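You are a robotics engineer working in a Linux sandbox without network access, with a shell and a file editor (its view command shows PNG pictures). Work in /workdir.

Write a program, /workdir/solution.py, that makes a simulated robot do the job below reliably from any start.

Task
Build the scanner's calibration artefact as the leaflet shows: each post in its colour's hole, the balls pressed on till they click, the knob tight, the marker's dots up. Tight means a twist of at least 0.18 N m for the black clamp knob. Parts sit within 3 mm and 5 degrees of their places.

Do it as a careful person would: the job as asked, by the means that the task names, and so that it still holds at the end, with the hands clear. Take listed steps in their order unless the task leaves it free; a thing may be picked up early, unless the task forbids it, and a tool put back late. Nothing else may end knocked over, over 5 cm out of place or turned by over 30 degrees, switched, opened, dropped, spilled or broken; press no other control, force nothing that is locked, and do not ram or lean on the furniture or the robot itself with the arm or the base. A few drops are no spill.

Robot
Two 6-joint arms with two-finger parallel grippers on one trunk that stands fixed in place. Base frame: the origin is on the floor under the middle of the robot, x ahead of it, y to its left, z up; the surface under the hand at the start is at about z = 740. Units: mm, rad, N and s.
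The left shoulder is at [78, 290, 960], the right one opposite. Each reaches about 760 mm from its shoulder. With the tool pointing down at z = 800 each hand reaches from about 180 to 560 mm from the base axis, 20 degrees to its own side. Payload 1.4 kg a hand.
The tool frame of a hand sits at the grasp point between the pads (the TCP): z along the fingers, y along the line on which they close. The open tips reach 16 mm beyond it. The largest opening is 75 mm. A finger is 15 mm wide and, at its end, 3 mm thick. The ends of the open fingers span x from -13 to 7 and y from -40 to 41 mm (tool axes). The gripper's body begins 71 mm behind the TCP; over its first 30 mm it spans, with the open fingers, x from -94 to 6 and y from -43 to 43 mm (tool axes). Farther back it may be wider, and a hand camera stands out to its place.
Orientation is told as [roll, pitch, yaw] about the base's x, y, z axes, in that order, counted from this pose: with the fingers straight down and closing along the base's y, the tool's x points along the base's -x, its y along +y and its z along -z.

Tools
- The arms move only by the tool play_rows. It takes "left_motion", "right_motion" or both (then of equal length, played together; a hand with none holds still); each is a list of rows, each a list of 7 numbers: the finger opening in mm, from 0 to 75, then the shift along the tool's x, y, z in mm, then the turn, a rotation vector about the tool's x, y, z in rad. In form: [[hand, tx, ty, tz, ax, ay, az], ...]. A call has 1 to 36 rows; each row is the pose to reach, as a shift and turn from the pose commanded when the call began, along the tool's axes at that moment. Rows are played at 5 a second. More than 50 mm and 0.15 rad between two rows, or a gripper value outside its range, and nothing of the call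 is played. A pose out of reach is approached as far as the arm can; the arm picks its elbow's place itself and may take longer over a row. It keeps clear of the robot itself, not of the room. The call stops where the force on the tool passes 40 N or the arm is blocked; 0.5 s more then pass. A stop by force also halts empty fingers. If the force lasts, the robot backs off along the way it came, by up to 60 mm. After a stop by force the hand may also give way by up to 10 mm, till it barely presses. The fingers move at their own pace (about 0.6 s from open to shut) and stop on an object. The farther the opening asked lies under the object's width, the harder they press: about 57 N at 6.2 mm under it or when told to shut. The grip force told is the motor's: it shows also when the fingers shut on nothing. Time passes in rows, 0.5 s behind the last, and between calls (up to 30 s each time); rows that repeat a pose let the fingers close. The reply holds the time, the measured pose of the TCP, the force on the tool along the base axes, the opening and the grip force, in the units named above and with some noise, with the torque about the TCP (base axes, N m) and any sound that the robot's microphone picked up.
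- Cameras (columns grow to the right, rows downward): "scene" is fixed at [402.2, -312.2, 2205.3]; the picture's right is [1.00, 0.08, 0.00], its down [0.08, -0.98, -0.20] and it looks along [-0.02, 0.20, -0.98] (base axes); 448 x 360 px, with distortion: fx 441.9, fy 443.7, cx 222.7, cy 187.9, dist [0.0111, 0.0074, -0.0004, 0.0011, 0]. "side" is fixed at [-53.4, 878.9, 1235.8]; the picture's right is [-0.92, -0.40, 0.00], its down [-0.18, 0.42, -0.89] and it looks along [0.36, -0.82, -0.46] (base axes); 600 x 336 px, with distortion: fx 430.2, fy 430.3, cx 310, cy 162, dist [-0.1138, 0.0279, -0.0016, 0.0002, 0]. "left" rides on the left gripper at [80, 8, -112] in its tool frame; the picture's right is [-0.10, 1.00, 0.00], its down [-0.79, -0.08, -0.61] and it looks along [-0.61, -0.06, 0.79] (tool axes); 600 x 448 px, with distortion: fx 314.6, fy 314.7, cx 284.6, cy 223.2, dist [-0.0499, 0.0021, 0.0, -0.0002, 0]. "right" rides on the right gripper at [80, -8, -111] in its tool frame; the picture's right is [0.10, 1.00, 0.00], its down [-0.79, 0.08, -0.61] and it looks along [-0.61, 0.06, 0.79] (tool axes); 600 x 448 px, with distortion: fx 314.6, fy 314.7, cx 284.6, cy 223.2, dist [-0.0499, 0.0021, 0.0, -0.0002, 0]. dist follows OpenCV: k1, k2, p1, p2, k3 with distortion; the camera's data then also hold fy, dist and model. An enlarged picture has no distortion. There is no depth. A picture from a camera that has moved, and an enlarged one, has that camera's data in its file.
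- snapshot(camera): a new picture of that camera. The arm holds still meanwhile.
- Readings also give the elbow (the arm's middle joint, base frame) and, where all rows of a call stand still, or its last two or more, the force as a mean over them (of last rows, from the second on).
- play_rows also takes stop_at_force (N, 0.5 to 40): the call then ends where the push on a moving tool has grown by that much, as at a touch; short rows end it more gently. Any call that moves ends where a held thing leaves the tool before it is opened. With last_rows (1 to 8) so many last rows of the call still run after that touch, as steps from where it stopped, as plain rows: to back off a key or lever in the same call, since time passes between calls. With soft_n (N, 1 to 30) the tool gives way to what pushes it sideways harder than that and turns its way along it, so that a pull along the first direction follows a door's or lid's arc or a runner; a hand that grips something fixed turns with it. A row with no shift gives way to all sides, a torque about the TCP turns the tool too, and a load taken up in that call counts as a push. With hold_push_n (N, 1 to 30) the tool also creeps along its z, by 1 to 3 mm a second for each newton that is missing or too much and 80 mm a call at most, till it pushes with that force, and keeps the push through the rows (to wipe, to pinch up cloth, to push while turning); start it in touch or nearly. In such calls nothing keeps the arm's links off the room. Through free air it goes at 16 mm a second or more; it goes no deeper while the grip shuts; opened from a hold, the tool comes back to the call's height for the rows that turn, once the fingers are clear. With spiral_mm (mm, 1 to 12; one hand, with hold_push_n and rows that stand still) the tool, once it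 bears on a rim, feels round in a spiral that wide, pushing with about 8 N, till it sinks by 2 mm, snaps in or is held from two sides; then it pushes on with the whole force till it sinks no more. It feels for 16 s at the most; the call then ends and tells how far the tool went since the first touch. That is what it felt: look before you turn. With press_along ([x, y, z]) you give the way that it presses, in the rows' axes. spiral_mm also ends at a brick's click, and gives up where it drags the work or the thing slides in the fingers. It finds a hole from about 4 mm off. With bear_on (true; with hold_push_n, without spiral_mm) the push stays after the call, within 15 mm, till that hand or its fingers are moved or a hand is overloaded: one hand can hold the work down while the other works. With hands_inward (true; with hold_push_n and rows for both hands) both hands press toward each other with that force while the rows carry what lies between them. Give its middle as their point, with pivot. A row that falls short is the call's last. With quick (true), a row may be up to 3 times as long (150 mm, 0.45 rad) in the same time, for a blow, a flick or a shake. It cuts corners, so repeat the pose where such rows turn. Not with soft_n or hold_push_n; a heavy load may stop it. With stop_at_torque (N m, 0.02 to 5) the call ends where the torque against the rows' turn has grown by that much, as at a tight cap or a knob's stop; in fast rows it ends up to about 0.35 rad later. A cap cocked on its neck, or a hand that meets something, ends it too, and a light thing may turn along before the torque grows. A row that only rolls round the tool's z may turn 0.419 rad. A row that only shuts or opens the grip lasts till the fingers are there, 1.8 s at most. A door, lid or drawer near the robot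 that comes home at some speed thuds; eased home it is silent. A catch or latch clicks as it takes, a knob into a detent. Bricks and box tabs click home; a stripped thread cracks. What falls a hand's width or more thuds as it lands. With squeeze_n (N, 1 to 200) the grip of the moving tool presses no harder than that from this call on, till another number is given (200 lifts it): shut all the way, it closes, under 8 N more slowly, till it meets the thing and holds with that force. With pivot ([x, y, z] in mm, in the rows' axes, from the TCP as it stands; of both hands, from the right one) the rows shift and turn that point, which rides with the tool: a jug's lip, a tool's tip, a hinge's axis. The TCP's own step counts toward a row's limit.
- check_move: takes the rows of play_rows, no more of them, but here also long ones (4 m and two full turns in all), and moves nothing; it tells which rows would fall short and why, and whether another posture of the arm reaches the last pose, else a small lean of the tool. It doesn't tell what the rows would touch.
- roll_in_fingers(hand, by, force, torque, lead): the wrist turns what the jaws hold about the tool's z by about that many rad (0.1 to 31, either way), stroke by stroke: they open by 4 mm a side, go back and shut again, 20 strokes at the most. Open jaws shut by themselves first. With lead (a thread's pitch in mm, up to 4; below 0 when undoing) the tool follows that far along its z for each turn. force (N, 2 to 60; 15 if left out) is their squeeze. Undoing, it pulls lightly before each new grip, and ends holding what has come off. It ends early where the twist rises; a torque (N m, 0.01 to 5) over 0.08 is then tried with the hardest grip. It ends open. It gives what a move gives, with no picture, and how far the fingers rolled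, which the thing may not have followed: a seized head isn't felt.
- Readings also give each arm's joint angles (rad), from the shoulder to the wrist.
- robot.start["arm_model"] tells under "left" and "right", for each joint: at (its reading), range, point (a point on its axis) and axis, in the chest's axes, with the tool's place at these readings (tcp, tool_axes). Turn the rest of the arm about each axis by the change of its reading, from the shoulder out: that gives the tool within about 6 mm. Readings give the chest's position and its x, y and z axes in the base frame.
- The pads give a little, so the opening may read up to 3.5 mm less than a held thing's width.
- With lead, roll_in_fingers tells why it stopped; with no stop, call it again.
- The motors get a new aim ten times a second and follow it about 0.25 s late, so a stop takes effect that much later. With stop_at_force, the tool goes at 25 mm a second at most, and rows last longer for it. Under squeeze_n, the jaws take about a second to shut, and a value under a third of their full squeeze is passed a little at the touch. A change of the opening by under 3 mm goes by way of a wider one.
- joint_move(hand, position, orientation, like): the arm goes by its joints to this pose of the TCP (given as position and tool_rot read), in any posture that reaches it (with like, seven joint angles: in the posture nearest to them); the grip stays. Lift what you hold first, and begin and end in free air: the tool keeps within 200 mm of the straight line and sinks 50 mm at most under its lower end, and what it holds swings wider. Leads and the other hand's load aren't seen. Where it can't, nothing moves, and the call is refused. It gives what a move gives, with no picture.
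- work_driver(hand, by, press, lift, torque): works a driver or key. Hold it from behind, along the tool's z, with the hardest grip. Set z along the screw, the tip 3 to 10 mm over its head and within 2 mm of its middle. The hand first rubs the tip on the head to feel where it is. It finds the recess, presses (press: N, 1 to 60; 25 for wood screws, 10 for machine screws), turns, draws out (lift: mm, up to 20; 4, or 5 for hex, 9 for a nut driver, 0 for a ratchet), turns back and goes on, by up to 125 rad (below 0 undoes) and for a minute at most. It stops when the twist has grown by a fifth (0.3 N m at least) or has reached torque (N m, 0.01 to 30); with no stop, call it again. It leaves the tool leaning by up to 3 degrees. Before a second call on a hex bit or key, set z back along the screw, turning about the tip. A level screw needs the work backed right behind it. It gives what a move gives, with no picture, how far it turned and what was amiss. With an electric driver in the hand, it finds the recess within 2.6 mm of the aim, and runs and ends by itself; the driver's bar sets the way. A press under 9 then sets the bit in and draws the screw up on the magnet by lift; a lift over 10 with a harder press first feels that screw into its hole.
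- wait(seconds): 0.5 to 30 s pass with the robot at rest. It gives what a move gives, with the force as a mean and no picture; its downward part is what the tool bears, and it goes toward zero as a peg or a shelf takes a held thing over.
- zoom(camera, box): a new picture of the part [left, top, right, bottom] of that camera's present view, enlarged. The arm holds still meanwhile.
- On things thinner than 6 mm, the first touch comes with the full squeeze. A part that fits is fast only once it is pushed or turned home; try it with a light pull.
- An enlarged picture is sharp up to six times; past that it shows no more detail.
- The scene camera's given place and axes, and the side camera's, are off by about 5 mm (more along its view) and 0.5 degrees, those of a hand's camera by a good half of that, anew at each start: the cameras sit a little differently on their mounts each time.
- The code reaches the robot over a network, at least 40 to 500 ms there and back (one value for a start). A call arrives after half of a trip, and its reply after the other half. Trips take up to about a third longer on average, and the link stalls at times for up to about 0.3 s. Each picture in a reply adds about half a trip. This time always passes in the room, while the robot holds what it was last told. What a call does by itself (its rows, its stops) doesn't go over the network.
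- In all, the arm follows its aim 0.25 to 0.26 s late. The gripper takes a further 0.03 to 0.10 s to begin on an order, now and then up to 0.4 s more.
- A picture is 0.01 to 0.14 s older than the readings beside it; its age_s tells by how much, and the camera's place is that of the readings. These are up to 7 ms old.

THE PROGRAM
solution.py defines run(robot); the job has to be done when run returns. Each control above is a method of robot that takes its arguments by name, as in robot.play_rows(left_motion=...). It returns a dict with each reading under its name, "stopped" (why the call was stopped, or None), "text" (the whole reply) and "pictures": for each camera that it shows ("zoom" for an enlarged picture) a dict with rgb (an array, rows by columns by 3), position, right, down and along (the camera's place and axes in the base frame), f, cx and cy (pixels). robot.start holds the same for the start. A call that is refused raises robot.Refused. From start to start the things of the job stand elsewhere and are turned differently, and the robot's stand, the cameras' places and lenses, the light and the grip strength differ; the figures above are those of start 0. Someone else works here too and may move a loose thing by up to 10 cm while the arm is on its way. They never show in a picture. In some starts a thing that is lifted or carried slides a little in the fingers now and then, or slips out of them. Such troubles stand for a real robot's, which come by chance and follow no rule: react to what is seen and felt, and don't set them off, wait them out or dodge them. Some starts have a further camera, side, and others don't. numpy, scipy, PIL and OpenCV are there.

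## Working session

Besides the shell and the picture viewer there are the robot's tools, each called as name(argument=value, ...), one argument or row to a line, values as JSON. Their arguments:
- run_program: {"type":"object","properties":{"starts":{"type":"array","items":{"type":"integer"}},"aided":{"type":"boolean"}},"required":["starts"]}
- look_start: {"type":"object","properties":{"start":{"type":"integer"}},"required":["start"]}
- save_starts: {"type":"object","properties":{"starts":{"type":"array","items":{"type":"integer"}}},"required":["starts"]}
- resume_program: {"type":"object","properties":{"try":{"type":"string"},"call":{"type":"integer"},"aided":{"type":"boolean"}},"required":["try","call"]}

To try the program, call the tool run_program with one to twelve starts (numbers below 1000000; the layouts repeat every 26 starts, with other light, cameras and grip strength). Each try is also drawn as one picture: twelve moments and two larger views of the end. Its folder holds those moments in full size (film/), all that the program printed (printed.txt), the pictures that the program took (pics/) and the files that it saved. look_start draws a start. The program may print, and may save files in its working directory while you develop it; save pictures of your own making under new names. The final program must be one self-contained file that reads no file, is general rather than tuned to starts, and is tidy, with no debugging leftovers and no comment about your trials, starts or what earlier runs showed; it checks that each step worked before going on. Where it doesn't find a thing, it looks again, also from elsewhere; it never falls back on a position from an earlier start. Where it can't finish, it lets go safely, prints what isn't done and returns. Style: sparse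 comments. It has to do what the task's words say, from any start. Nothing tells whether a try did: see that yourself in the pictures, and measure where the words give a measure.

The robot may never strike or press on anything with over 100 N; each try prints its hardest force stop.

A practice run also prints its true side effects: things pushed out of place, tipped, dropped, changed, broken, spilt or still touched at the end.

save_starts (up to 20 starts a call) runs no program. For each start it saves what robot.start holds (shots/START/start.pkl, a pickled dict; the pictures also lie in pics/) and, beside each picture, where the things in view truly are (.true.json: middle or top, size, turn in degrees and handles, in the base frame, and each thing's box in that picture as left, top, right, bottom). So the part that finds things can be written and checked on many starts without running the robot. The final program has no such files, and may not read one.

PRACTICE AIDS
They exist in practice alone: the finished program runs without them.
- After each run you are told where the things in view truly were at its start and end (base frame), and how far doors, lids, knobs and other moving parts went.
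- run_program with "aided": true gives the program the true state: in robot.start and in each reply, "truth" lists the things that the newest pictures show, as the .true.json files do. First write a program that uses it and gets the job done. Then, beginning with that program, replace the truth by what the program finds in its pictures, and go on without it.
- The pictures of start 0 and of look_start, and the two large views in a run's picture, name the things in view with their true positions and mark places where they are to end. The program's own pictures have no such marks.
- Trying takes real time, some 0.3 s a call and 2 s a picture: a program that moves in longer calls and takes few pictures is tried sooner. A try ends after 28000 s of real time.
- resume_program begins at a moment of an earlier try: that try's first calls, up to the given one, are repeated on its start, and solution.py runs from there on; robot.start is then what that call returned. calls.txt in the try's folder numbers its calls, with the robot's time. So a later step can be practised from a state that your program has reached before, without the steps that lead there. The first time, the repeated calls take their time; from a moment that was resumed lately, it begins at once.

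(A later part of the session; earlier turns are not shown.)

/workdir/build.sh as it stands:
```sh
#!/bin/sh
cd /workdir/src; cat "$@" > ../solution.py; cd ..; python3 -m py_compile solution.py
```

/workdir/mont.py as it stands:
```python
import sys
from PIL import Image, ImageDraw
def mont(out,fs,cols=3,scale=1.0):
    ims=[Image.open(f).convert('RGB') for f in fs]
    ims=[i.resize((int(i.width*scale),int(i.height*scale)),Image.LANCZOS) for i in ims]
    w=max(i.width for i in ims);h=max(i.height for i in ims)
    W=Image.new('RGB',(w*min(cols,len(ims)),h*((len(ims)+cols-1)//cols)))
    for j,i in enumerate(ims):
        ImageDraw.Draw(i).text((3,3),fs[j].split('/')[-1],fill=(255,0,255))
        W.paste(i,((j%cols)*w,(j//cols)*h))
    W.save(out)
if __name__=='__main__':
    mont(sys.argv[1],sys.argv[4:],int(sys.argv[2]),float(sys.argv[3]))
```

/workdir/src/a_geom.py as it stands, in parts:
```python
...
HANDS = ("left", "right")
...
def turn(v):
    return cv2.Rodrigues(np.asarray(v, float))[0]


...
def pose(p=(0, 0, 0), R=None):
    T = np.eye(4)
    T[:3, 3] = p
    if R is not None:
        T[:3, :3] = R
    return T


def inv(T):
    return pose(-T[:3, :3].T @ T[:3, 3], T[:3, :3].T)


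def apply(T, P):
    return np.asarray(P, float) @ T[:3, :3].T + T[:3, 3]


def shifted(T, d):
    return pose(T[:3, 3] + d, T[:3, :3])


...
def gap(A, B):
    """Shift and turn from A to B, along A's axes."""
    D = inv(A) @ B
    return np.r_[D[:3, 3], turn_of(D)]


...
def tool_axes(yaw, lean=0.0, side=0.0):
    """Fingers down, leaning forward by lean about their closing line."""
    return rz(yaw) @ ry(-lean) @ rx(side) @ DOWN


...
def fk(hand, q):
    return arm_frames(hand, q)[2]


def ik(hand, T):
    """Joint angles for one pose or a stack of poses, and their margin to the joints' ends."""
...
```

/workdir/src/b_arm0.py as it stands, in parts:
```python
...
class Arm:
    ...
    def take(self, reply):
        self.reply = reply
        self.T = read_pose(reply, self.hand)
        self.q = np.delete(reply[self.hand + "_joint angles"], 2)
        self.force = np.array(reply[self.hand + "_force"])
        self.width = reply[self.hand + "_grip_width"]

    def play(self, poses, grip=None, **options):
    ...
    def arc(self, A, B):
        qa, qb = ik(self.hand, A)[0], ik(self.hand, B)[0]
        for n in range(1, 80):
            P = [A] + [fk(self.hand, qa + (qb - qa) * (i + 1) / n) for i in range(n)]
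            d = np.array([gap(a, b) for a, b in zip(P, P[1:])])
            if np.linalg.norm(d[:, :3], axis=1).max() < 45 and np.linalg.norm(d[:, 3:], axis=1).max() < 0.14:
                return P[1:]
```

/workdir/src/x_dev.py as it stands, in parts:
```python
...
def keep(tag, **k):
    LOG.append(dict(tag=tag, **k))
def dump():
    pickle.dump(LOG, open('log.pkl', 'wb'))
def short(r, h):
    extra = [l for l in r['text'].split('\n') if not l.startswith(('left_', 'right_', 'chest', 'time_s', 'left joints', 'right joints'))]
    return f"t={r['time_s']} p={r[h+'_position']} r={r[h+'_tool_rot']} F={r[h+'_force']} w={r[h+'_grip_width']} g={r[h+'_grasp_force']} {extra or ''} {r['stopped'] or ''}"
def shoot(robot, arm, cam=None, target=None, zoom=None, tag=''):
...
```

View /workdir/v/a.png

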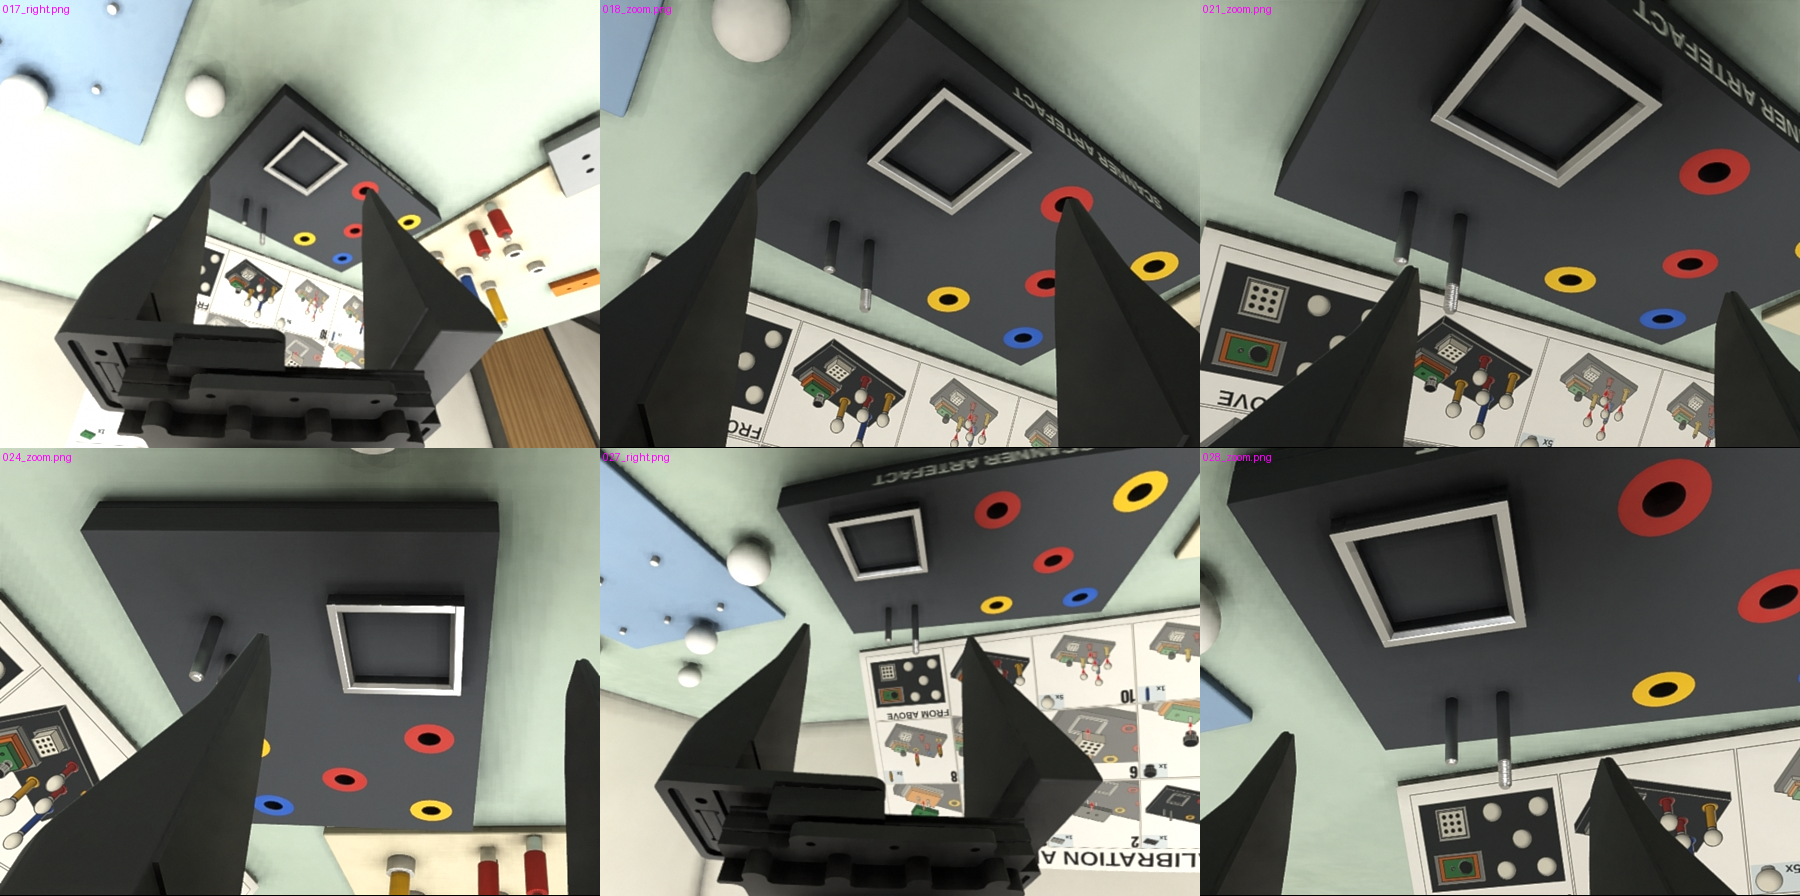

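```bash
cd /workdir; cat > src/c_cam.py <<'E'


class View:
    """A picture with its lens; points are given in the camera's own axes."""

    def __init__(self, data):
        self.rgb = np.ascontiguousarray(data["rgb"])
        self.f = np.array([data["f"], data.get("fy", data["f"])], float)
        self.c = np.array([data["cx"], data["cy"]], float)
        self.dist = np.array(data.get("dist", np.zeros(5)), float)
        self.T = pose(data["position"], Rotation.from_matrix(
            np.array([data["right"], data["down"], data["along"]]).T).as_matrix())
        self.size = np.array(self.rgb.shape[1::-1])

    def pixel(self, P):
        P = np.asarray(P, float)
        n = np.clip(P[..., :2] / np.maximum(P[..., 2:], 1e-3), -2.0, 2.0)
        if self.dist.any():
            k1, k2, p1, p2, k3 = self.dist
            x, y = n[..., 0], n[..., 1]
            r = x * x + y * y
            g = 1 + r * (k1 + r * (k2 + r * k3))
            n = np.stack([x * g + 2 * p1 * x * y + p2 * (r + 2 * x * x),
                          y * g + p1 * (r + 2 * y * y) + 2 * p2 * x * y], -1)
        return n * self.f + self.c

    def ray(self, uv):
        uv = np.asarray(uv, float)
        d = np.concatenate([(uv - self.c) / self.f, np.ones(uv.shape[:-1] + (1,))], -1)
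        if self.dist.any():
            for _ in range(6):
                d[..., :2] += (uv - self.pixel(d)) / self.f
        return d

    def inside(self, uv, edge=0.0):
        return ((uv >= edge) & (uv <= self.size - 1 - edge)).all(-1)
E
cat > dv.py <<'E'
import json,glob,pickle,sys,os
from PIL import Image
def load(f):
    d=json.load(open(f[:-4]+'.json')); d['rgb']=np.array(Image.open(f).convert('RGB')); return View(d)
def show(im,out='v/a.png',s=1):
    if s!=1: im=cv2.resize(im,None,fx=s,fy=s,interpolation=cv2.INTER_CUBIC)
    Image.fromarray(im).save(out)
def tile(ims,cols,out='v/a.png',s=1):
    h=max(i.shape[0] for i in ims);w=max(i.shape[1] for i in ims)
    W=np.zeros((h*((len(ims)+cols-1)//cols),w*min(cols,len(ims)),3),np.uint8)
    for j,i in enumerate(ims): W[(j//cols)*h:(j//cols)*h+i.shape[0],(j%cols)*w:(j%cols)*w+i.shape[1]]=i if i.ndim==3 else i[...,None]
    show(W,out,s)
np.set_printoptions(precision=2,suppress=True,linewidth=200)
E
cat > m0.py <<'E'
for f in('src/a_geom.py','src/c_cam.py','dv.py'): exec(open(f).read())
v=load('runs/002_start9/pics/006_zoom.png')
# corners from the doubled picture
c=np.array([[232,46],[808,332],[608,704],[15,401]])/2-0.25
M=np.array([[-120,80],[120,80],[120,-80],[-120,-80.]])
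H=cv2.getPerspectiveTransform(c.astype('f4'),M.astype('f4'))
hsv=cv2.cvtColor(v.rgb,cv2.COLOR_RGB2HSV)
m=((hsv[...,1]>110)&(hsv[...,2]>90)).astype('u1')
cs,hi=cv2.findContours(m,cv2.RETR_CCOMP,cv2.CHAIN_APPROX_NONE)
for k in cs:
    if len(k)>30:
        p=cv2.perspectiveTransform(k.astype('f4'),H); print(np.round(np.hstack(cv2.fitEllipse(p)),1))
ok,r,t=cv2.solvePnP(np.c_[M,np.zeros(4)],v.ray(c)[:,:2].copy(),np.eye(3),None)
B=pose(t.ravel(),turn(r.ravel())); print(v.T@B)
def on(uv,z):
    o=inv(B)[:3,3]; d=inv(B)[:3,:3]@v.ray(np.array(uv)/2-0.25); return o+d*(z-o[2])/d[2]
for n,uv,z in(('stud foot',[587,334],0),('pin foot',[646,365],0),('stud top',[593,284],52),('pin top',[653,329],34),('fo',[481,428],8),('fo',[620,498],8),('fo',[546,626],8),('fo',[405,555],8),('fi',[485,443],8),('fi',[605,503],8)): print(n,on(uv,z))
E
python3 m0.py
```

```text
[-13.6 -51.9  26.1  26.4 133.3]
[-13.6 -51.9  13.2  13.3  19.9]
[-93.4 -51.6  26.7  27.  137.8]
[-93.4 -51.7  12.9  13.1  94.6]
[-58.3   0.3  26.4  26.7 175.3]
[-58.2   0.3  13.   13.2 120.2]
[-23.   52.5  26.9  27.   23.1]
[-23.1  52.6  12.8  13.3 161.3]
[-93.   52.5  26.8  27.2 158.1]
[-93.   52.5  12.9  13.4  19.7]
[ 90.5 204.2  16.1  17.5  54. ]
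[[ -0.12   0.99  -0.   564.25]
 [ -0.99  -0.12  -0.02  64.39]
 [ -0.02  -0.     1.   753.24]
 [  0.     0.     0.     1.  ]]
stud foot [49.41 40.88  0.  ]
pin foot [73.78 40.34  0.  ]
stud top [49.64 38.12 52.  ]
pin top [73.59 40.33 34.  ]
fo [ 33.68 -12.39   8.  ]
fo [ 89.56 -12.33   8.  ]
fo [ 88.39 -67.1    8.  ]
fo [ 32.34 -67.46   8.  ]
fi [ 37.6  -16.75   8.  ]
fi [ 85.72 -16.54   8.  ]
```

```bash
cd /workdir
cat > src/e2.py <<'E'

def run(robot):
    A = {h: Arm(robot, h) for h in HANDS}
    P = {}
    for h, a in A.items():
        P[h] = a.arc(a.aim, fk(h, np.array([-1.55, -0.25, 2.0, np.pi - 1.75, np.pi / 2, 0])))
    n = max(len(p) for p in P.values())
    rows = {h + '_motion': [[75.0, *map(float, gap(A[h].aim, P[h][min(i, len(P[h]) - 1)]))] for i in range(n)] for h in HANDS}
    r = robot.play_rows(**rows)
    print(short(r, 'left')); print(short(r, 'right'))
    p = shoot(robot, None, cam='scene', tag='whole')
    v = View(p); C = inv(v.T)
    g = np.array([[x, y, 750] for x in np.arange(165, 730, 15) for y in np.arange(-640, 620, 15)])
    uv = v.pixel(apply(C, g)); print('seen', v.inside(uv).mean()); uv = uv[v.inside(uv)]
    z = (v.T[2, 3] - 740) / v.f[0] / 0.95
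    w, h = v.size / z
    nx, ny = [int(np.ceil((np.ptp(uv[:, k]) - 4) / (s - 4))) for k, s in ((0, w), (1, h))]
    cnt = 0
    for x in np.linspace(uv[:, 0].min(), uv[:, 0].max() - w, nx):
        for y in np.linspace(uv[:, 1].min(), uv[:, 1].max() - h, ny):
            if ((uv >= [x + 2, y + 2]) & (uv <= [x + w - 2, y + h - 2])).all(1).any():
                r = robot.zoom(camera='scene', box=[int(x), int(y), int(x + w) + 1, int(y + h) + 1]); cnt += 1
                keep('tile', pic=r['pictures']['zoom'])
    print(z, cnt)
    dump()
E
./build.sh a_geom.py c_cam.py b_arm0.py x_dev.py e2.py
```

```text
(no output)
```

run_program(
  starts=[1,2,10,14],
  aided=true,
)

```text
start 1: the program ran to its end; ended at 5 s after 14 calls; force stops 0; side effects: none; picture: runs/005_start1/film.png
truly, at the start (base frame, mm): artefact base middle [349.0, -60.0, 775.0], turned -97.0 degrees; long post middle [486.0, 278.0, 796.0], turned -90.0 degrees; medium post middle [486.0, 353.0, 785.0], turned -90.0 degrees; short post middle [395.0, 324.0, 774.0], turned 38.0 degrees; medium post middle [486.0, 203.0, 785.0], turned -90.0 degrees; short post middle [269.0, 203.0, 774.0], turned -47.0 degrees; large step block middle [291.0, 366.0, 754.0], turned 88.0 degrees; medium step block middle [548.0, 224.0, 753.0], turned 112.0 degrees; small step block middle [543.0, -9.0, 746.0], turned 172.0 degrees; dot marker block middle [359.0, -414.0, 759.0], turned -93.0 degrees; reference ball middle [390.0, -315.0, 766.0], turned 156.0 degrees; reference ball middle [238.0, -337.0, 758.0], turned 26.0 degrees; reference ball middle [530.0, -158.0, 755.0], turned 59.0 degrees; reference ball middle [582.0, -336.0, 758.0], turned 101.0 degrees; reference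 ball middle [644.0, -349.0, 758.0], turned -6.0 degrees; black clamp knob middle [402.0, 103.0, 752.0], turned 173.0 degrees
truly, at the end (base frame, mm): artefact base middle [349.0, -60.0, 775.0], turned -97.0 degrees; long post middle [486.0, 278.0, 796.0], turned -90.0 degrees; medium post middle [486.0, 353.0, 785.0], turned -90.0 degrees; short post middle [395.0, 324.0, 774.0], turned 38.0 degrees; medium post middle [486.0, 203.0, 785.0], turned -90.0 degrees; short post middle [269.0, 203.0, 774.0], turned -47.0 degrees; large step block middle [291.0, 366.0, 754.0], turned 88.0 degrees; medium step block middle [548.0, 224.0, 753.0], turned 112.0 degrees; small step block middle [543.0, -9.0, 746.0], turned 172.0 degrees; dot marker block middle [359.0, -414.0, 759.0], turned -93.0 degrees; reference ball middle [390.0, -315.0, 766.0], turned 156.0 degrees; reference ball middle [238.0, -337.0, 758.0], turned 26.0 degrees; reference ball middle [530.0, -158.0, 755.0], turned 59.0 degrees; reference ball middle [582.0, -336.0, 758.0], turned 101.0 degrees; reference ball middle [644.0, -349.0, 758.0], turned -6.0 degrees; black clamp knob middle [402.0, 103.0, 752.0], turned 173.0 degrees
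t=3.6 p=[67.2, 463.7, 992.1] r=[-0.003, 0.012, 1.562] F=[1.0, 3.9, 3.2] w=75.2 g=0.0  
t=3.6 p=[62.5, -470.2, 990.6] r=[-0.016, -0.017, -1.564] F=[0.9, -3.0, 3.1] w=75.2 g=0.0  
seen 0.8925438596491229
3.030945615448775 12

start 2: the program ran to its end; ended at 5 s after 17 calls; force stops 0; side effects: none; picture: runs/005_start2/film.png
truly, at the start (base frame, mm): artefact base middle [464.0, 17.0, 775.0], turned -1.0 degrees; long post middle [482.0, 305.0, 796.0], turned -90.0 degrees; medium post middle [482.0, 380.0, 785.0], turned -90.0 degrees; short post middle [588.0, 198.0, 766.0], turned 112.0 degrees; medium post middle [482.0, 230.0, 785.0], turned -90.0 degrees; short post middle [453.0, 242.0, 774.0], turned 92.0 degrees; large step block middle [314.0, 250.0, 754.0], turned -164.0 degrees; medium step block middle [237.0, 377.0, 750.0], turned -84.0 degrees; small step block middle [287.0, -109.0, 746.0], turned -140.0 degrees; dot marker block middle [295.0, -374.0, 759.0], turned -100.0 degrees; reference ball middle [597.0, -202.0, 758.0], turned 138.0 degrees; reference ball middle [573.0, -134.0, 758.0], turned -105.0 degrees; reference ball middle [576.0, -275.0, 758.0], turned -6.0 degrees; reference ball middle [463.0, -99.0, 754.0], turned -26.0 degrees; reference ball middle [402.0, -332.0, 766.0], turned -38.0 degrees; black clamp knob middle [569.0, 305.0, 752.0], turned -32.0 degrees
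truly, at the end (base frame, mm): artefact base middle [464.0, 17.0, 775.0], turned -1.0 degrees; long post middle [482.0, 305.0, 796.0], turned -90.0 degrees; medium post middle [482.0, 380.0, 785.0], turned -90.0 degrees; short post middle [588.0, 198.0, 766.0], turned 112.0 degrees; medium post middle [482.0, 230.0, 785.0], turned -90.0 degrees; short post middle [453.0, 242.0, 774.0], turned 92.0 degrees; large step block middle [314.0, 250.0, 754.0], turned -164.0 degrees; medium step block middle [237.0, 377.0, 750.0], turned -84.0 degrees; small step block middle [287.0, -109.0, 746.0], turned -140.0 degrees; dot marker block middle [295.0, -374.0, 759.0], turned -100.0 degrees; reference ball middle [597.0, -202.0, 758.0], turned 138.0 degrees; reference ball middle [573.0, -134.0, 758.0], turned -105.0 degrees; reference ball middle [576.0, -275.0, 758.0], turned -6.0 degrees; reference ball middle [463.0, -99.0, 754.0], turned -26.0 degrees; reference ball middle [402.0, -332.0, 766.0], turned -38.0 degrees; black clamp knob middle [569.0, 305.0, 752.0], turned -32.0 degrees
t=3.4 p=[62.1, 467.9, 991.4] r=[0.009, -0.003, 1.527] F=[1.6, 5.2, 3.5] w=75.2 g=0.0  
t=3.4 p=[64.7, -467.7, 990.6] r=[0.0, -0.009, -1.567] F=[0.4, -4.0, 2.7] w=75.1 g=0.0  
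seen 0.993734335839599
3.364778405641433 15

start 10: the program ran to its end; ended at 6 s after 11 calls; force stops 0; side effects: none; picture: runs/005_start10/film.png
truly, at the start (base frame, mm): artefact base middle [420.0, -121.0, 775.0], turned -17.0 degrees; long post middle [482.0, 205.0, 796.0], turned -90.0 degrees; medium post middle [482.0, 280.0, 785.0], turned -90.0 degrees; short post middle [517.0, 205.0, 774.0], turned 5.0 degrees; medium post middle [482.0, 130.0, 785.0], turned -90.0 degrees; short post middle [322.0, 51.0, 766.0], turned 0.0 degrees; large step block middle [239.0, 255.0, 751.0], turned -79.0 degrees; medium step block middle [348.0, 273.0, 754.0], turned -98.0 degrees; small step block middle [598.0, -327.0, 746.0], turned -148.0 degrees; dot marker block middle [379.0, -272.0, 757.0], turned 15.0 degrees; reference ball middle [299.0, -585.0, 758.0], turned 73.0 degrees; reference ball middle [657.0, -529.0, 758.0], turned -160.0 degrees; reference ball middle [482.0, -367.0, 766.0], turned -169.0 degrees; reference ball middle [262.0, -199.0, 755.0], turned 20.0 degrees; reference ball middle [241.0, -471.0, 758.0], turned -106.0 degrees; black clamp knob middle [556.0, 57.0, 752.0], turned 90.0 degrees
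truly, at the end (base frame, mm): artefact base middle [420.0, -121.0, 775.0], turned -17.0 degrees; long post middle [482.0, 205.0, 796.0], turned -90.0 degrees; medium post middle [482.0, 280.0, 785.0], turned -90.0 degrees; short post middle [517.0, 205.0, 774.0], turned 5.0 degrees; medium post middle [482.0, 130.0, 785.0], turned -90.0 degrees; short post middle [322.0, 51.0, 766.0], turned 0.0 degrees; large step block middle [239.0, 255.0, 751.0], turned -79.0 degrees; medium step block middle [348.0, 273.0, 754.0], turned -98.0 degrees; small step block middle [598.0, -327.0, 746.0], turned -148.0 degrees; dot marker block middle [379.0, -272.0, 757.0], turned 15.0 degrees; reference ball middle [299.0, -585.0, 758.0], turned 73.0 degrees; reference ball middle [657.0, -529.0, 758.0], turned -160.0 degrees; reference ball middle [482.0, -367.0, 766.0], turned -169.0 degrees; reference ball middle [262.0, -199.0, 755.0], turned 20.0 degrees; reference ball middle [241.0, -471.0, 758.0], turned -106.0 degrees; black clamp knob middle [556.0, 57.0, 752.0], turned 90.0 degrees
t=3.9 p=[62.4, 470.3, 989.8] r=[0.012, -0.014, 1.564] F=[0.3, 4.2, 1.9] w=74.8 g=0.1  
t=3.9 p=[63.8, -469.8, 991.8] r=[-0.006, -0.014, -1.529] F=[1.1, -4.5, 2.3] w=74.9 g=0.1  
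seen 0.8903508771929824
2.85539090444558 9

start 14: the program ran to its end; ended at 11 s after 13 calls; force stops 0; side effects: none; picture: runs/005_start14/film.png
truly, at the start (base frame, mm): artefact base middle [507.0, -66.0, 775.0], turned -97.0 degrees; long post middle [532.0, 205.0, 796.0], turned -90.0 degrees; medium post middle [532.0, 280.0, 785.0], turned -90.0 degrees; short post middle [649.0, 7.0, 766.0], turned -24.0 degrees; medium post middle [532.0, 130.0, 785.0], turned -90.0 degrees; short post middle [419.0, 380.0, 748.0], turned -1.0 degrees; large step block middle [340.0, 337.0, 753.0], turned 55.0 degrees; medium step block middle [347.0, 12.0, 746.0], turned 153.0 degrees; small step block middle [553.0, -367.0, 754.0], turned 77.0 degrees; dot marker block middle [314.0, -177.0, 751.0], turned 59.0 degrees; reference ball middle [544.0, -469.0, 766.0], turned 93.0 degrees; reference ball middle [446.0, -487.0, 766.0], turned -106.0 degrees; reference ball middle [595.0, -249.0, 758.0], turned -16.0 degrees; reference ball middle [640.0, -53.0, 758.0], turned 158.0 degrees; reference ball middle [451.0, -320.0, 766.0], turned 62.0 degrees; black clamp knob middle [524.0, 357.0, 752.0], turned 135.0 degrees
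truly, at the end (base frame, mm): artefact base middle [507.0, -66.0, 775.0], turned -97.0 degrees; long post middle [532.0, 205.0, 796.0], turned -90.0 degrees; medium post middle [532.0, 280.0, 785.0], turned -90.0 degrees; short post middle [649.0, 7.0, 766.0], turned -24.0 degrees; medium post middle [532.0, 130.0, 785.0], turned -90.0 degrees; short post middle [419.0, 380.0, 748.0], turned -1.0 degrees; large step block middle [340.0, 337.0, 753.0], turned 55.0 degrees; medium step block middle [347.0, 12.0, 746.0], turned 153.0 degrees; small step block middle [553.0, -367.0, 754.0], turned 77.0 degrees; dot marker block middle [314.0, -177.0, 751.0], turned 59.0 degrees; reference ball middle [544.0, -469.0, 766.0], turned 93.0 degrees; reference ball middle [446.0, -487.0, 766.0], turned -106.0 degrees; reference ball middle [595.0, -249.0, 758.0], turned -16.0 degrees; reference ball middle [640.0, -53.0, 758.0], turned 158.0 degrees; reference ball middle [451.0, -320.0, 766.0], turned 62.0 degrees; black clamp knob middle [524.0, 357.0, 752.0], turned 135.0 degrees
t=3.7 p=[62.8, 469.5, 993.2] r=[0.014, -0.016, 1.56] F=[0.9, 4.7, 2.6] w=74.9 g=0.1  
t=3.7 p=[62.3, -468.2, 991.5] r=[-0.012, -0.011, -1.529] F=[1.3, -5.3, 2.3] w=75.1 g=0.0  
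seen 0.9417293233082706
3.149261891744123 11
```

```bash
cd /workdir; ls runs; python3 mont.py v/a.png 4 1 runs/00[5-8]*/pics/*[1-9]_scene.png $(ls runs/005*/pics/*zoom.png | sed -n '3,10p')
```

```text
002_start9
003_start9
004_start9
005_start1
005_start10
005_start14
005_start2
```

View /workdir/v/a.png

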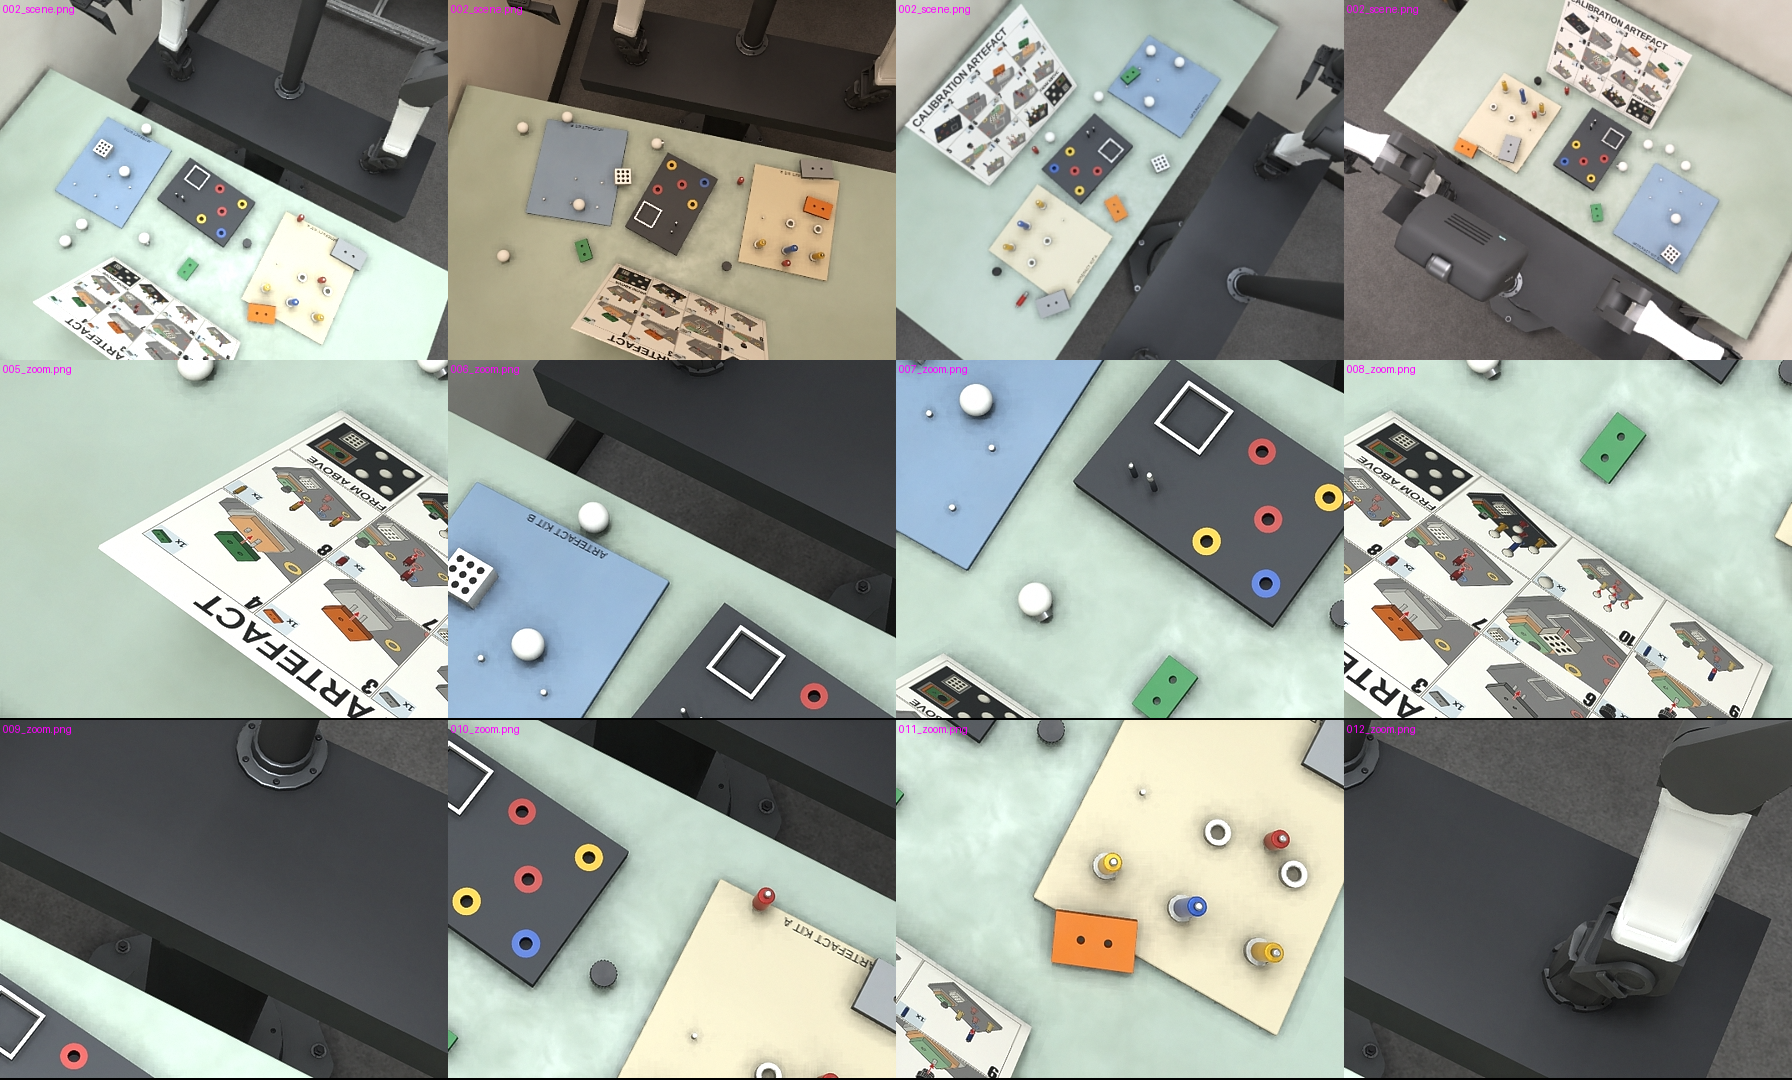

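```bash
cd /workdir; cat > m1.py <<'E'
for f in('src/a_geom.py','src/c_cam.py','dv.py'): exec(open(f).read())
def ch(c): c=np.log(np.asarray(c,float)+8); return np.array([c[...,0]-c[...,1],c[...,2]-c[...,1],c.mean(-1)]).T
res={}
for i in range(20):
    line=f'{i}'
    for cam in('scene','left','right'):
        f=f'shots/{i}/pics/000_{cam}.png'; v=load(f); th=json.load(open(f[:-4]+'.true.json'))['things']
        px=v.rgb.reshape(-1,3); c=ch(px); ok=(px.min(1)>80)&(px.max(1)<245)
        # greenest mode = table
        g=-(c[:,0]+c[:,1])/2; sel=ok&(g>0.03)&(g<0.3)
        H,xe,ye=np.histogram2d(c[sel,0],c[sel,1],bins=60,range=[[-.4,.2],[-.45,.15]]); H=ndimage.gaussian_filter(H,1); a,b=np.unravel_index(H.argmax(),H.shape)
        t=np.array([xe[a],ye[b]])+0.005; near=sel&(np.abs(c[:,:2]-t).max(1)<0.03); tl=np.median(c[near,2])
        line+=f' | {t} {np.exp(tl):.0f} sat{(px.max(1)>252).mean():.2f}'
        for o in th:
            l,tp,r,b=o['box']
            if min(l,tp)<2 or r>v.size[0]-2 or b>v.size[1]-2 or o['name']=='artefact base': continue
            w,h=r-l,b-tp
            p=v.rgb[tp+h*3//10:b-h*3//10+1,l+w*3//10:r-w*3//10+1].reshape(-1,3)
            res.setdefault(o['name'],[]).append(np.median(ch(p),0)-[*t,tl])
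    print(line)
for k,r in res.items():
    r=np.array(r); print(k,len(r),np.percentile(r,[15,50,85],axis=0).T.ravel())
E
python3 m1.py
```

```text
Traceback (most recent call last):
  File "/workdir/m1.py", line 15, in <module>
    l,tp,r,b=o['box']
             ~^^^^^^^
KeyError: 'box'
```

```bash
cd /workdir; sed -i "s/l,tp,r,b=o\['box'\]/l,tp,r,b=o.get('box',[0,0,0,0])/" m1.py; python3 m1.py
```

```text
0 | [-0.03 -0.14] 170 sat0.01 | [-0.02 -0.16] 191 sat0.00 | [-0.07 -0.1 ] 188 sat0.00
1 | [-0.09 -0.08] 218 sat0.17 | [-0.05 -0.09] 204 sat0.00 | [-0.04 -0.08] 187 sat0.00
2 | [-0.02 -0.08] 209 sat0.04 | [-0.03 -0.09] 209 sat0.00 | [-0.06 -0.07] 220 sat0.02
3 | [-0.06 -0.06] 181 sat0.00 | [-0.04 -0.04] 196 sat0.00 | [-0.06 -0.03] 211 sat0.05
4 | [-0.12 -0.06] 174 sat0.03 | [-0.07 -0.07] 191 sat0.00 | [-0.12 -0.04] 169 sat0.00
5 | [-0.02 -0.17] 168 sat0.02 | [-0.04 -0.14] 173 sat0.00 | [-0.05 -0.15] 161 sat0.00
6 | [-0.05 -0.07] 219 sat0.04 | [-0.02 -0.08] 218 sat0.02 | [-0.  -0.1] 216 sat0.05
7 | [-0.   -0.09] 181 sat0.03 | [-0.01 -0.1 ] 188 sat0.00 | [-0.   -0.14] 158 sat0.00
8 | [-0.03 -0.11] 177 sat0.02 | [-0.05 -0.09] 213 sat0.18 | [-0.08 -0.08] 198 sat0.01
9 | [-0.07 -0.09] 183 sat0.00 | [-0.08 -0.09] 225 sat0.26 | [-0.05 -0.09] 229 sat0.09
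10 | [ 0.04 -0.18] 167 sat0.02 | [-0.01 -0.17] 182 sat0.00 | [-0.04 -0.15] 179 sat0.00
11 | [-0.   -0.16] 176 sat0.00 | [-0.01 -0.12] 217 sat0.02 | [-0.   -0.16] 187 sat0.00
12 | [-0.01 -0.12] 204 sat0.03 | [-0.04 -0.08] 225 sat0.04 | [-0.02 -0.1 ] 213 sat0.01
13 | [-0.   -0.14] 167 sat0.02 | [-0.01 -0.11] 179 sat0.00 | [ 0.02 -0.16] 164 sat0.00
14 | [-0.09 -0.04] 203 sat0.03 | [-0.04 -0.04] 215 sat0.02 | [-0.04 -0.06] 231 sat0.03
15 | [-0.03 -0.16] 148 sat0.00 | [-0.02 -0.16] 182 sat0.00 | [-0.02 -0.16] 170 sat0.00
16 | [-0.05 -0.09] 163 sat0.00 | [-0.03 -0.06] 194 sat0.00 | [-0.06 -0.08] 173 sat0.00
17 | [-0.03 -0.09] 142 sat0.00 | [-0.05 -0.09] 158 sat0.00 | [-0.06 -0.09] 162 sat0.00
18 | [-0.   -0.09] 175 sat0.00 | [-0.   -0.09] 196 sat0.00 | [-0.01 -0.1 ] 201 sat0.03
19 | [-0.07 -0.08] 175 sat0.02 | [-0.04 -0.09] 187 sat0.00 | [-0.07 -0.09] 179 sat0.00
long post 35 [-0.3  -0.08 -0.01  0.29  0.4   0.6  -0.97 -0.86 -0.54]
medium post 84 [ 0.24  0.32  0.36 -1.29 -0.8  -0.43 -0.83 -0.67 -0.3 ]
short post 75 [ 0.51  0.79  1.06 -0.13 -0.07 -0.02 -1.19 -0.87 -0.69]
large step block 30 [ 0.05  0.06  0.07  0.07  0.08  0.09 -0.17 -0.09 -0.04]
medium step block 34 [ 0.5   0.58  0.63 -0.73 -0.66 -0.61 -0.55 -0.4  -0.33]
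small step block 42 [-0.49 -0.47 -0.42 -0.34 -0.32 -0.28 -0.62 -0.54 -0.43]
dot marker block 33 [0.03 0.05 0.07 0.07 0.08 0.11 0.11 0.19 0.29]
reference ball 185 [0.05 0.06 0.08 0.05 0.06 0.08 0.13 0.23 0.31]
black clamp knob 39 [ 0.06  0.08  0.1   0.03  0.06  0.09 -1.45 -1.17 -0.82]
```

```bash
cd /workdir; cat > src/e3.py <<'E'

def run(robot):
    L, R = Arm(robot, 'left'), Arm(robot, 'right')
    def go(a, T, **k):
        assert ik(a.hand, T)[1] > 0.02, (T, ik(a.hand, T))
        return a.play(a.arc(a.aim, T), **k)
    def view(a, p, yaw, lean, back, zoom=3.0, up=15):
        A = tool_axes(yaw, lean); p = np.array(p, float)
        go(a, pose(p + A @ [0, 0, -back] + [0, 0, 130], A))
        go(a, pose(p + A @ [0, 0, -back] + [0,0,up], A))
        shoot(robot, a, target=p, zoom=zoom, tag='part')
        go(a, pose(p + A @ [0, 0, -back] + [0, 0, 130], A))
    view(L, [419, 380, 748], 0.2, -0.1, 60)
    view(L, [419, 380, 748], -1.0, 0.5, 60)
    view(L, [524, 357, 752], -0.3, 0.7, 70, up=25)
    view(L, [532, 205, 796], -0.2, 0.7, 90, zoom=2.0)
    view(R, [451, -320, 766], 0, 0.8, 70, up=25)
    shoot(robot, None, cam='scene', target=[419,380,750], zoom=6, tag='part')
    go(R, pose([400, -100, 900], tool_axes(0.5, 0.3)))
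    T0 = R.aim.copy()
    q0 = ik('right', T0)[0]
    d = np.radians([.55, 1.2, 1.3, 1.0, .7, .85])
    for ks in ((1.8, -1.6, 1.4, -1.2, 1.0, -0.8, 0.6, 0), (1.8,1.8,-1.6,-1.6,1.4,1.4,-1.2,-1.2,1,1,-.8,-.8,.6,.6,0)):
      for trial in range(4):
        R.play([shifted(T0, np.random.uniform(-20, 20, 3))])
        sg = np.array([1, 1, -1, 1, 1, 1]) * (-1) ** trial
        R.play([fk('right', q0 + d * sg * k) for k in ks]); print('dither', R.T[:3,3]-T0[:3,3], np.degrees(R.q-q0))
    r = robot.wait(seconds=2); R.take(r); print('wait', R.T[:3,3]-T0[:3,3])
    go(R, pose([400, -60, 880], tool_axes(0, 0)))
    go(L, pose([390, 240, 900], tool_axes(-np.pi/2, 1.0)))
    shoot(robot, L, tag='hand')
    shoot(robot, None, cam='side', target=[400,-60,950], zoom=3, tag='hand')
    go(R, pose([400, -60, 880], tool_axes(np.pi/2, 0)))
    shoot(robot, L, tag='hand')
    dump()
E
./build.sh a_geom.py c_cam.py b_arm0.py x_dev.py e3.py
```

```text
(no output)
```

run_program(
  starts=[14],
  aided=true,
)

```text
start 14: the program ran to its end; ended at 80 s after 45 calls; force stops 0; side effects: none; picture: runs/006_start14/film.png
truly, at the start (base frame, mm): artefact base middle [507.0, -66.0, 775.0], turned -97.0 degrees; long post middle [532.0, 205.0, 796.0], turned -90.0 degrees; medium post middle [532.0, 280.0, 785.0], turned -90.0 degrees; short post middle [649.0, 7.0, 766.0], turned -24.0 degrees; medium post middle [532.0, 130.0, 785.0], turned -90.0 degrees; short post middle [419.0, 380.0, 748.0], turned -1.0 degrees; large step block middle [340.0, 337.0, 753.0], turned 55.0 degrees; medium step block middle [347.0, 12.0, 746.0], turned 153.0 degrees; small step block middle [553.0, -367.0, 754.0], turned 77.0 degrees; dot marker block middle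 [314.0, -177.0, 751.0], turned 59.0 degrees; reference ball middle [544.0, -469.0, 766.0], turned 93.0 degrees; reference ball middle [446.0, -487.0, 766.0], turned -106.0 degrees; reference ball middle [595.0, -249.0, 758.0], turned -16.0 degrees; reference ball middle [640.0, -53.0, 758.0], turned 158.0 degrees; reference ball middle [451.0, -320.0, 766.0], turned 62.0 degrees; black clamp knob middle [524.0, 357.0, 752.0], turned 135.0 degrees
truly, at the end (base frame, mm): artefact base middle [507.0, -66.0, 775.0], turned -97.0 degrees; long post middle [532.0, 205.0, 796.0], turned -90.0 degrees; medium post middle [532.0, 280.0, 785.0], turned -90.0 degrees; short post middle [649.0, 7.0, 766.0], turned -24.0 degrees; medium post middle [532.0, 130.0, 785.0], turned -90.0 degrees; short post middle [419.0, 380.0, 748.0], turned -1.0 degrees; large step block middle [340.0, 337.0, 753.0], turned 55.0 degrees; medium step block middle [347.0, 12.0, 746.0], turned 153.0 degrees; small step block middle [553.0, -367.0, 754.0], turned 77.0 degrees; dot marker block middle [314.0, -177.0, 751.0], turned 59.0 degrees; reference ball middle [544.0, -469.0, 766.0], turned 93.0 degrees; reference ball middle [446.0, -487.0, 766.0], turned -106.0 degrees; reference ball middle [595.0, -249.0, 758.0], turned -16.0 degrees; reference ball middle [640.0, -53.0, 758.0], turned 158.0 degrees; reference ball middle [451.0, -320.0, 766.0], turned 62.0 degrees; black clamp knob middle [524.0, 357.0, 752.0], turned 135.0 degrees
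dither [-1.2  2.2  0.1] [ 0.21 -0.17  0.23 -0.28 -0.25  0.24]
dither [-2.3  0.6 -4.9] [ 0.21  0.86 -0.17  0.41 -0.25  0.01]
dither [-1.3 -2.2  3.3] [-0.07 -0.68  0.23  0.53  0.04 -0.28]
dither [-1.6  0.2  1.2] [ 0.21 -0.68  0.69 -0.45 -0.02 -0.05]
dither [-0.9 -0.7 -1.7] [-0.02  0.12  0.12  0.01  0.04  0.01]
dither [ 0.3 -0.9 -1.6] [-0.07  0.23  0.12 -0.05  0.15  0.01]
dither [-0.6 -0.6 -1.8] [-0.02  0.35  0.    0.24  0.04  0.01]
dither [-0.1 -0.9 -1. ] [-0.07  0.06  0.12 -0.05  0.04  0.12]
wait [-0.1 -0.9 -0.9]
```

```bash
cd /workdir; python3 mont.py v/a.png 3 1 $(ls runs/006*/pics/*.png | grep -v /000_ )
```

```text
(no output)
```

View /workdir/v/a.png

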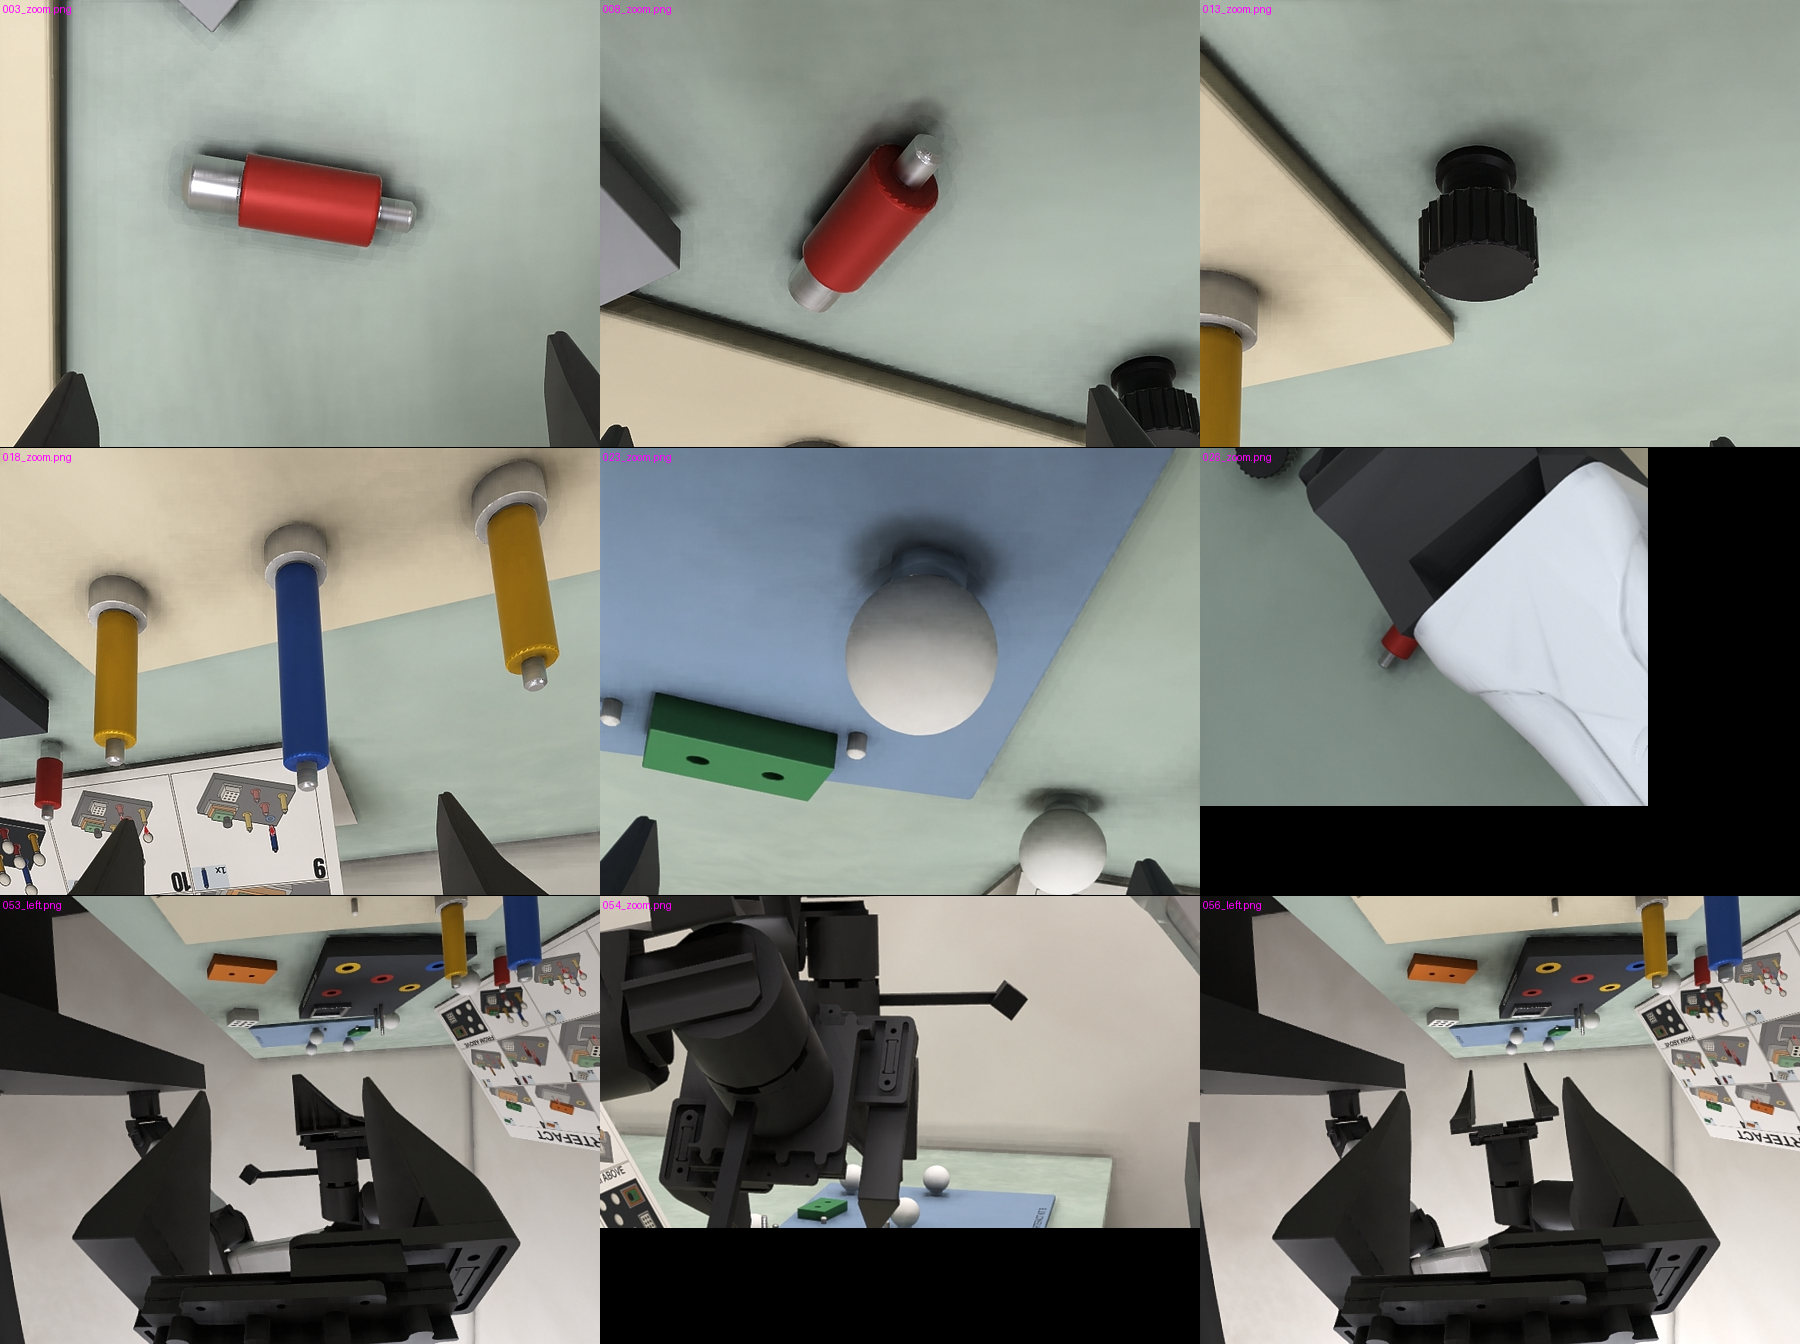

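```bash
cd /workdir; cat > m2.py <<'E'
for f in('src/a_geom.py','src/c_cam.py','dv.py'): exec(open(f).read())
a=load('runs/006_start14/pics/053_left.png').rgb[150:340,220:420]; b=load('runs/006_start14/pics/056_left.png').rgb[150:340,200:400]
g=lambda im:(255*(im/255.)**0.5).astype('u1')
tile([g(a),g(b)],2,s=4)
E
python3 m2.py
```

```text
(no output)
```

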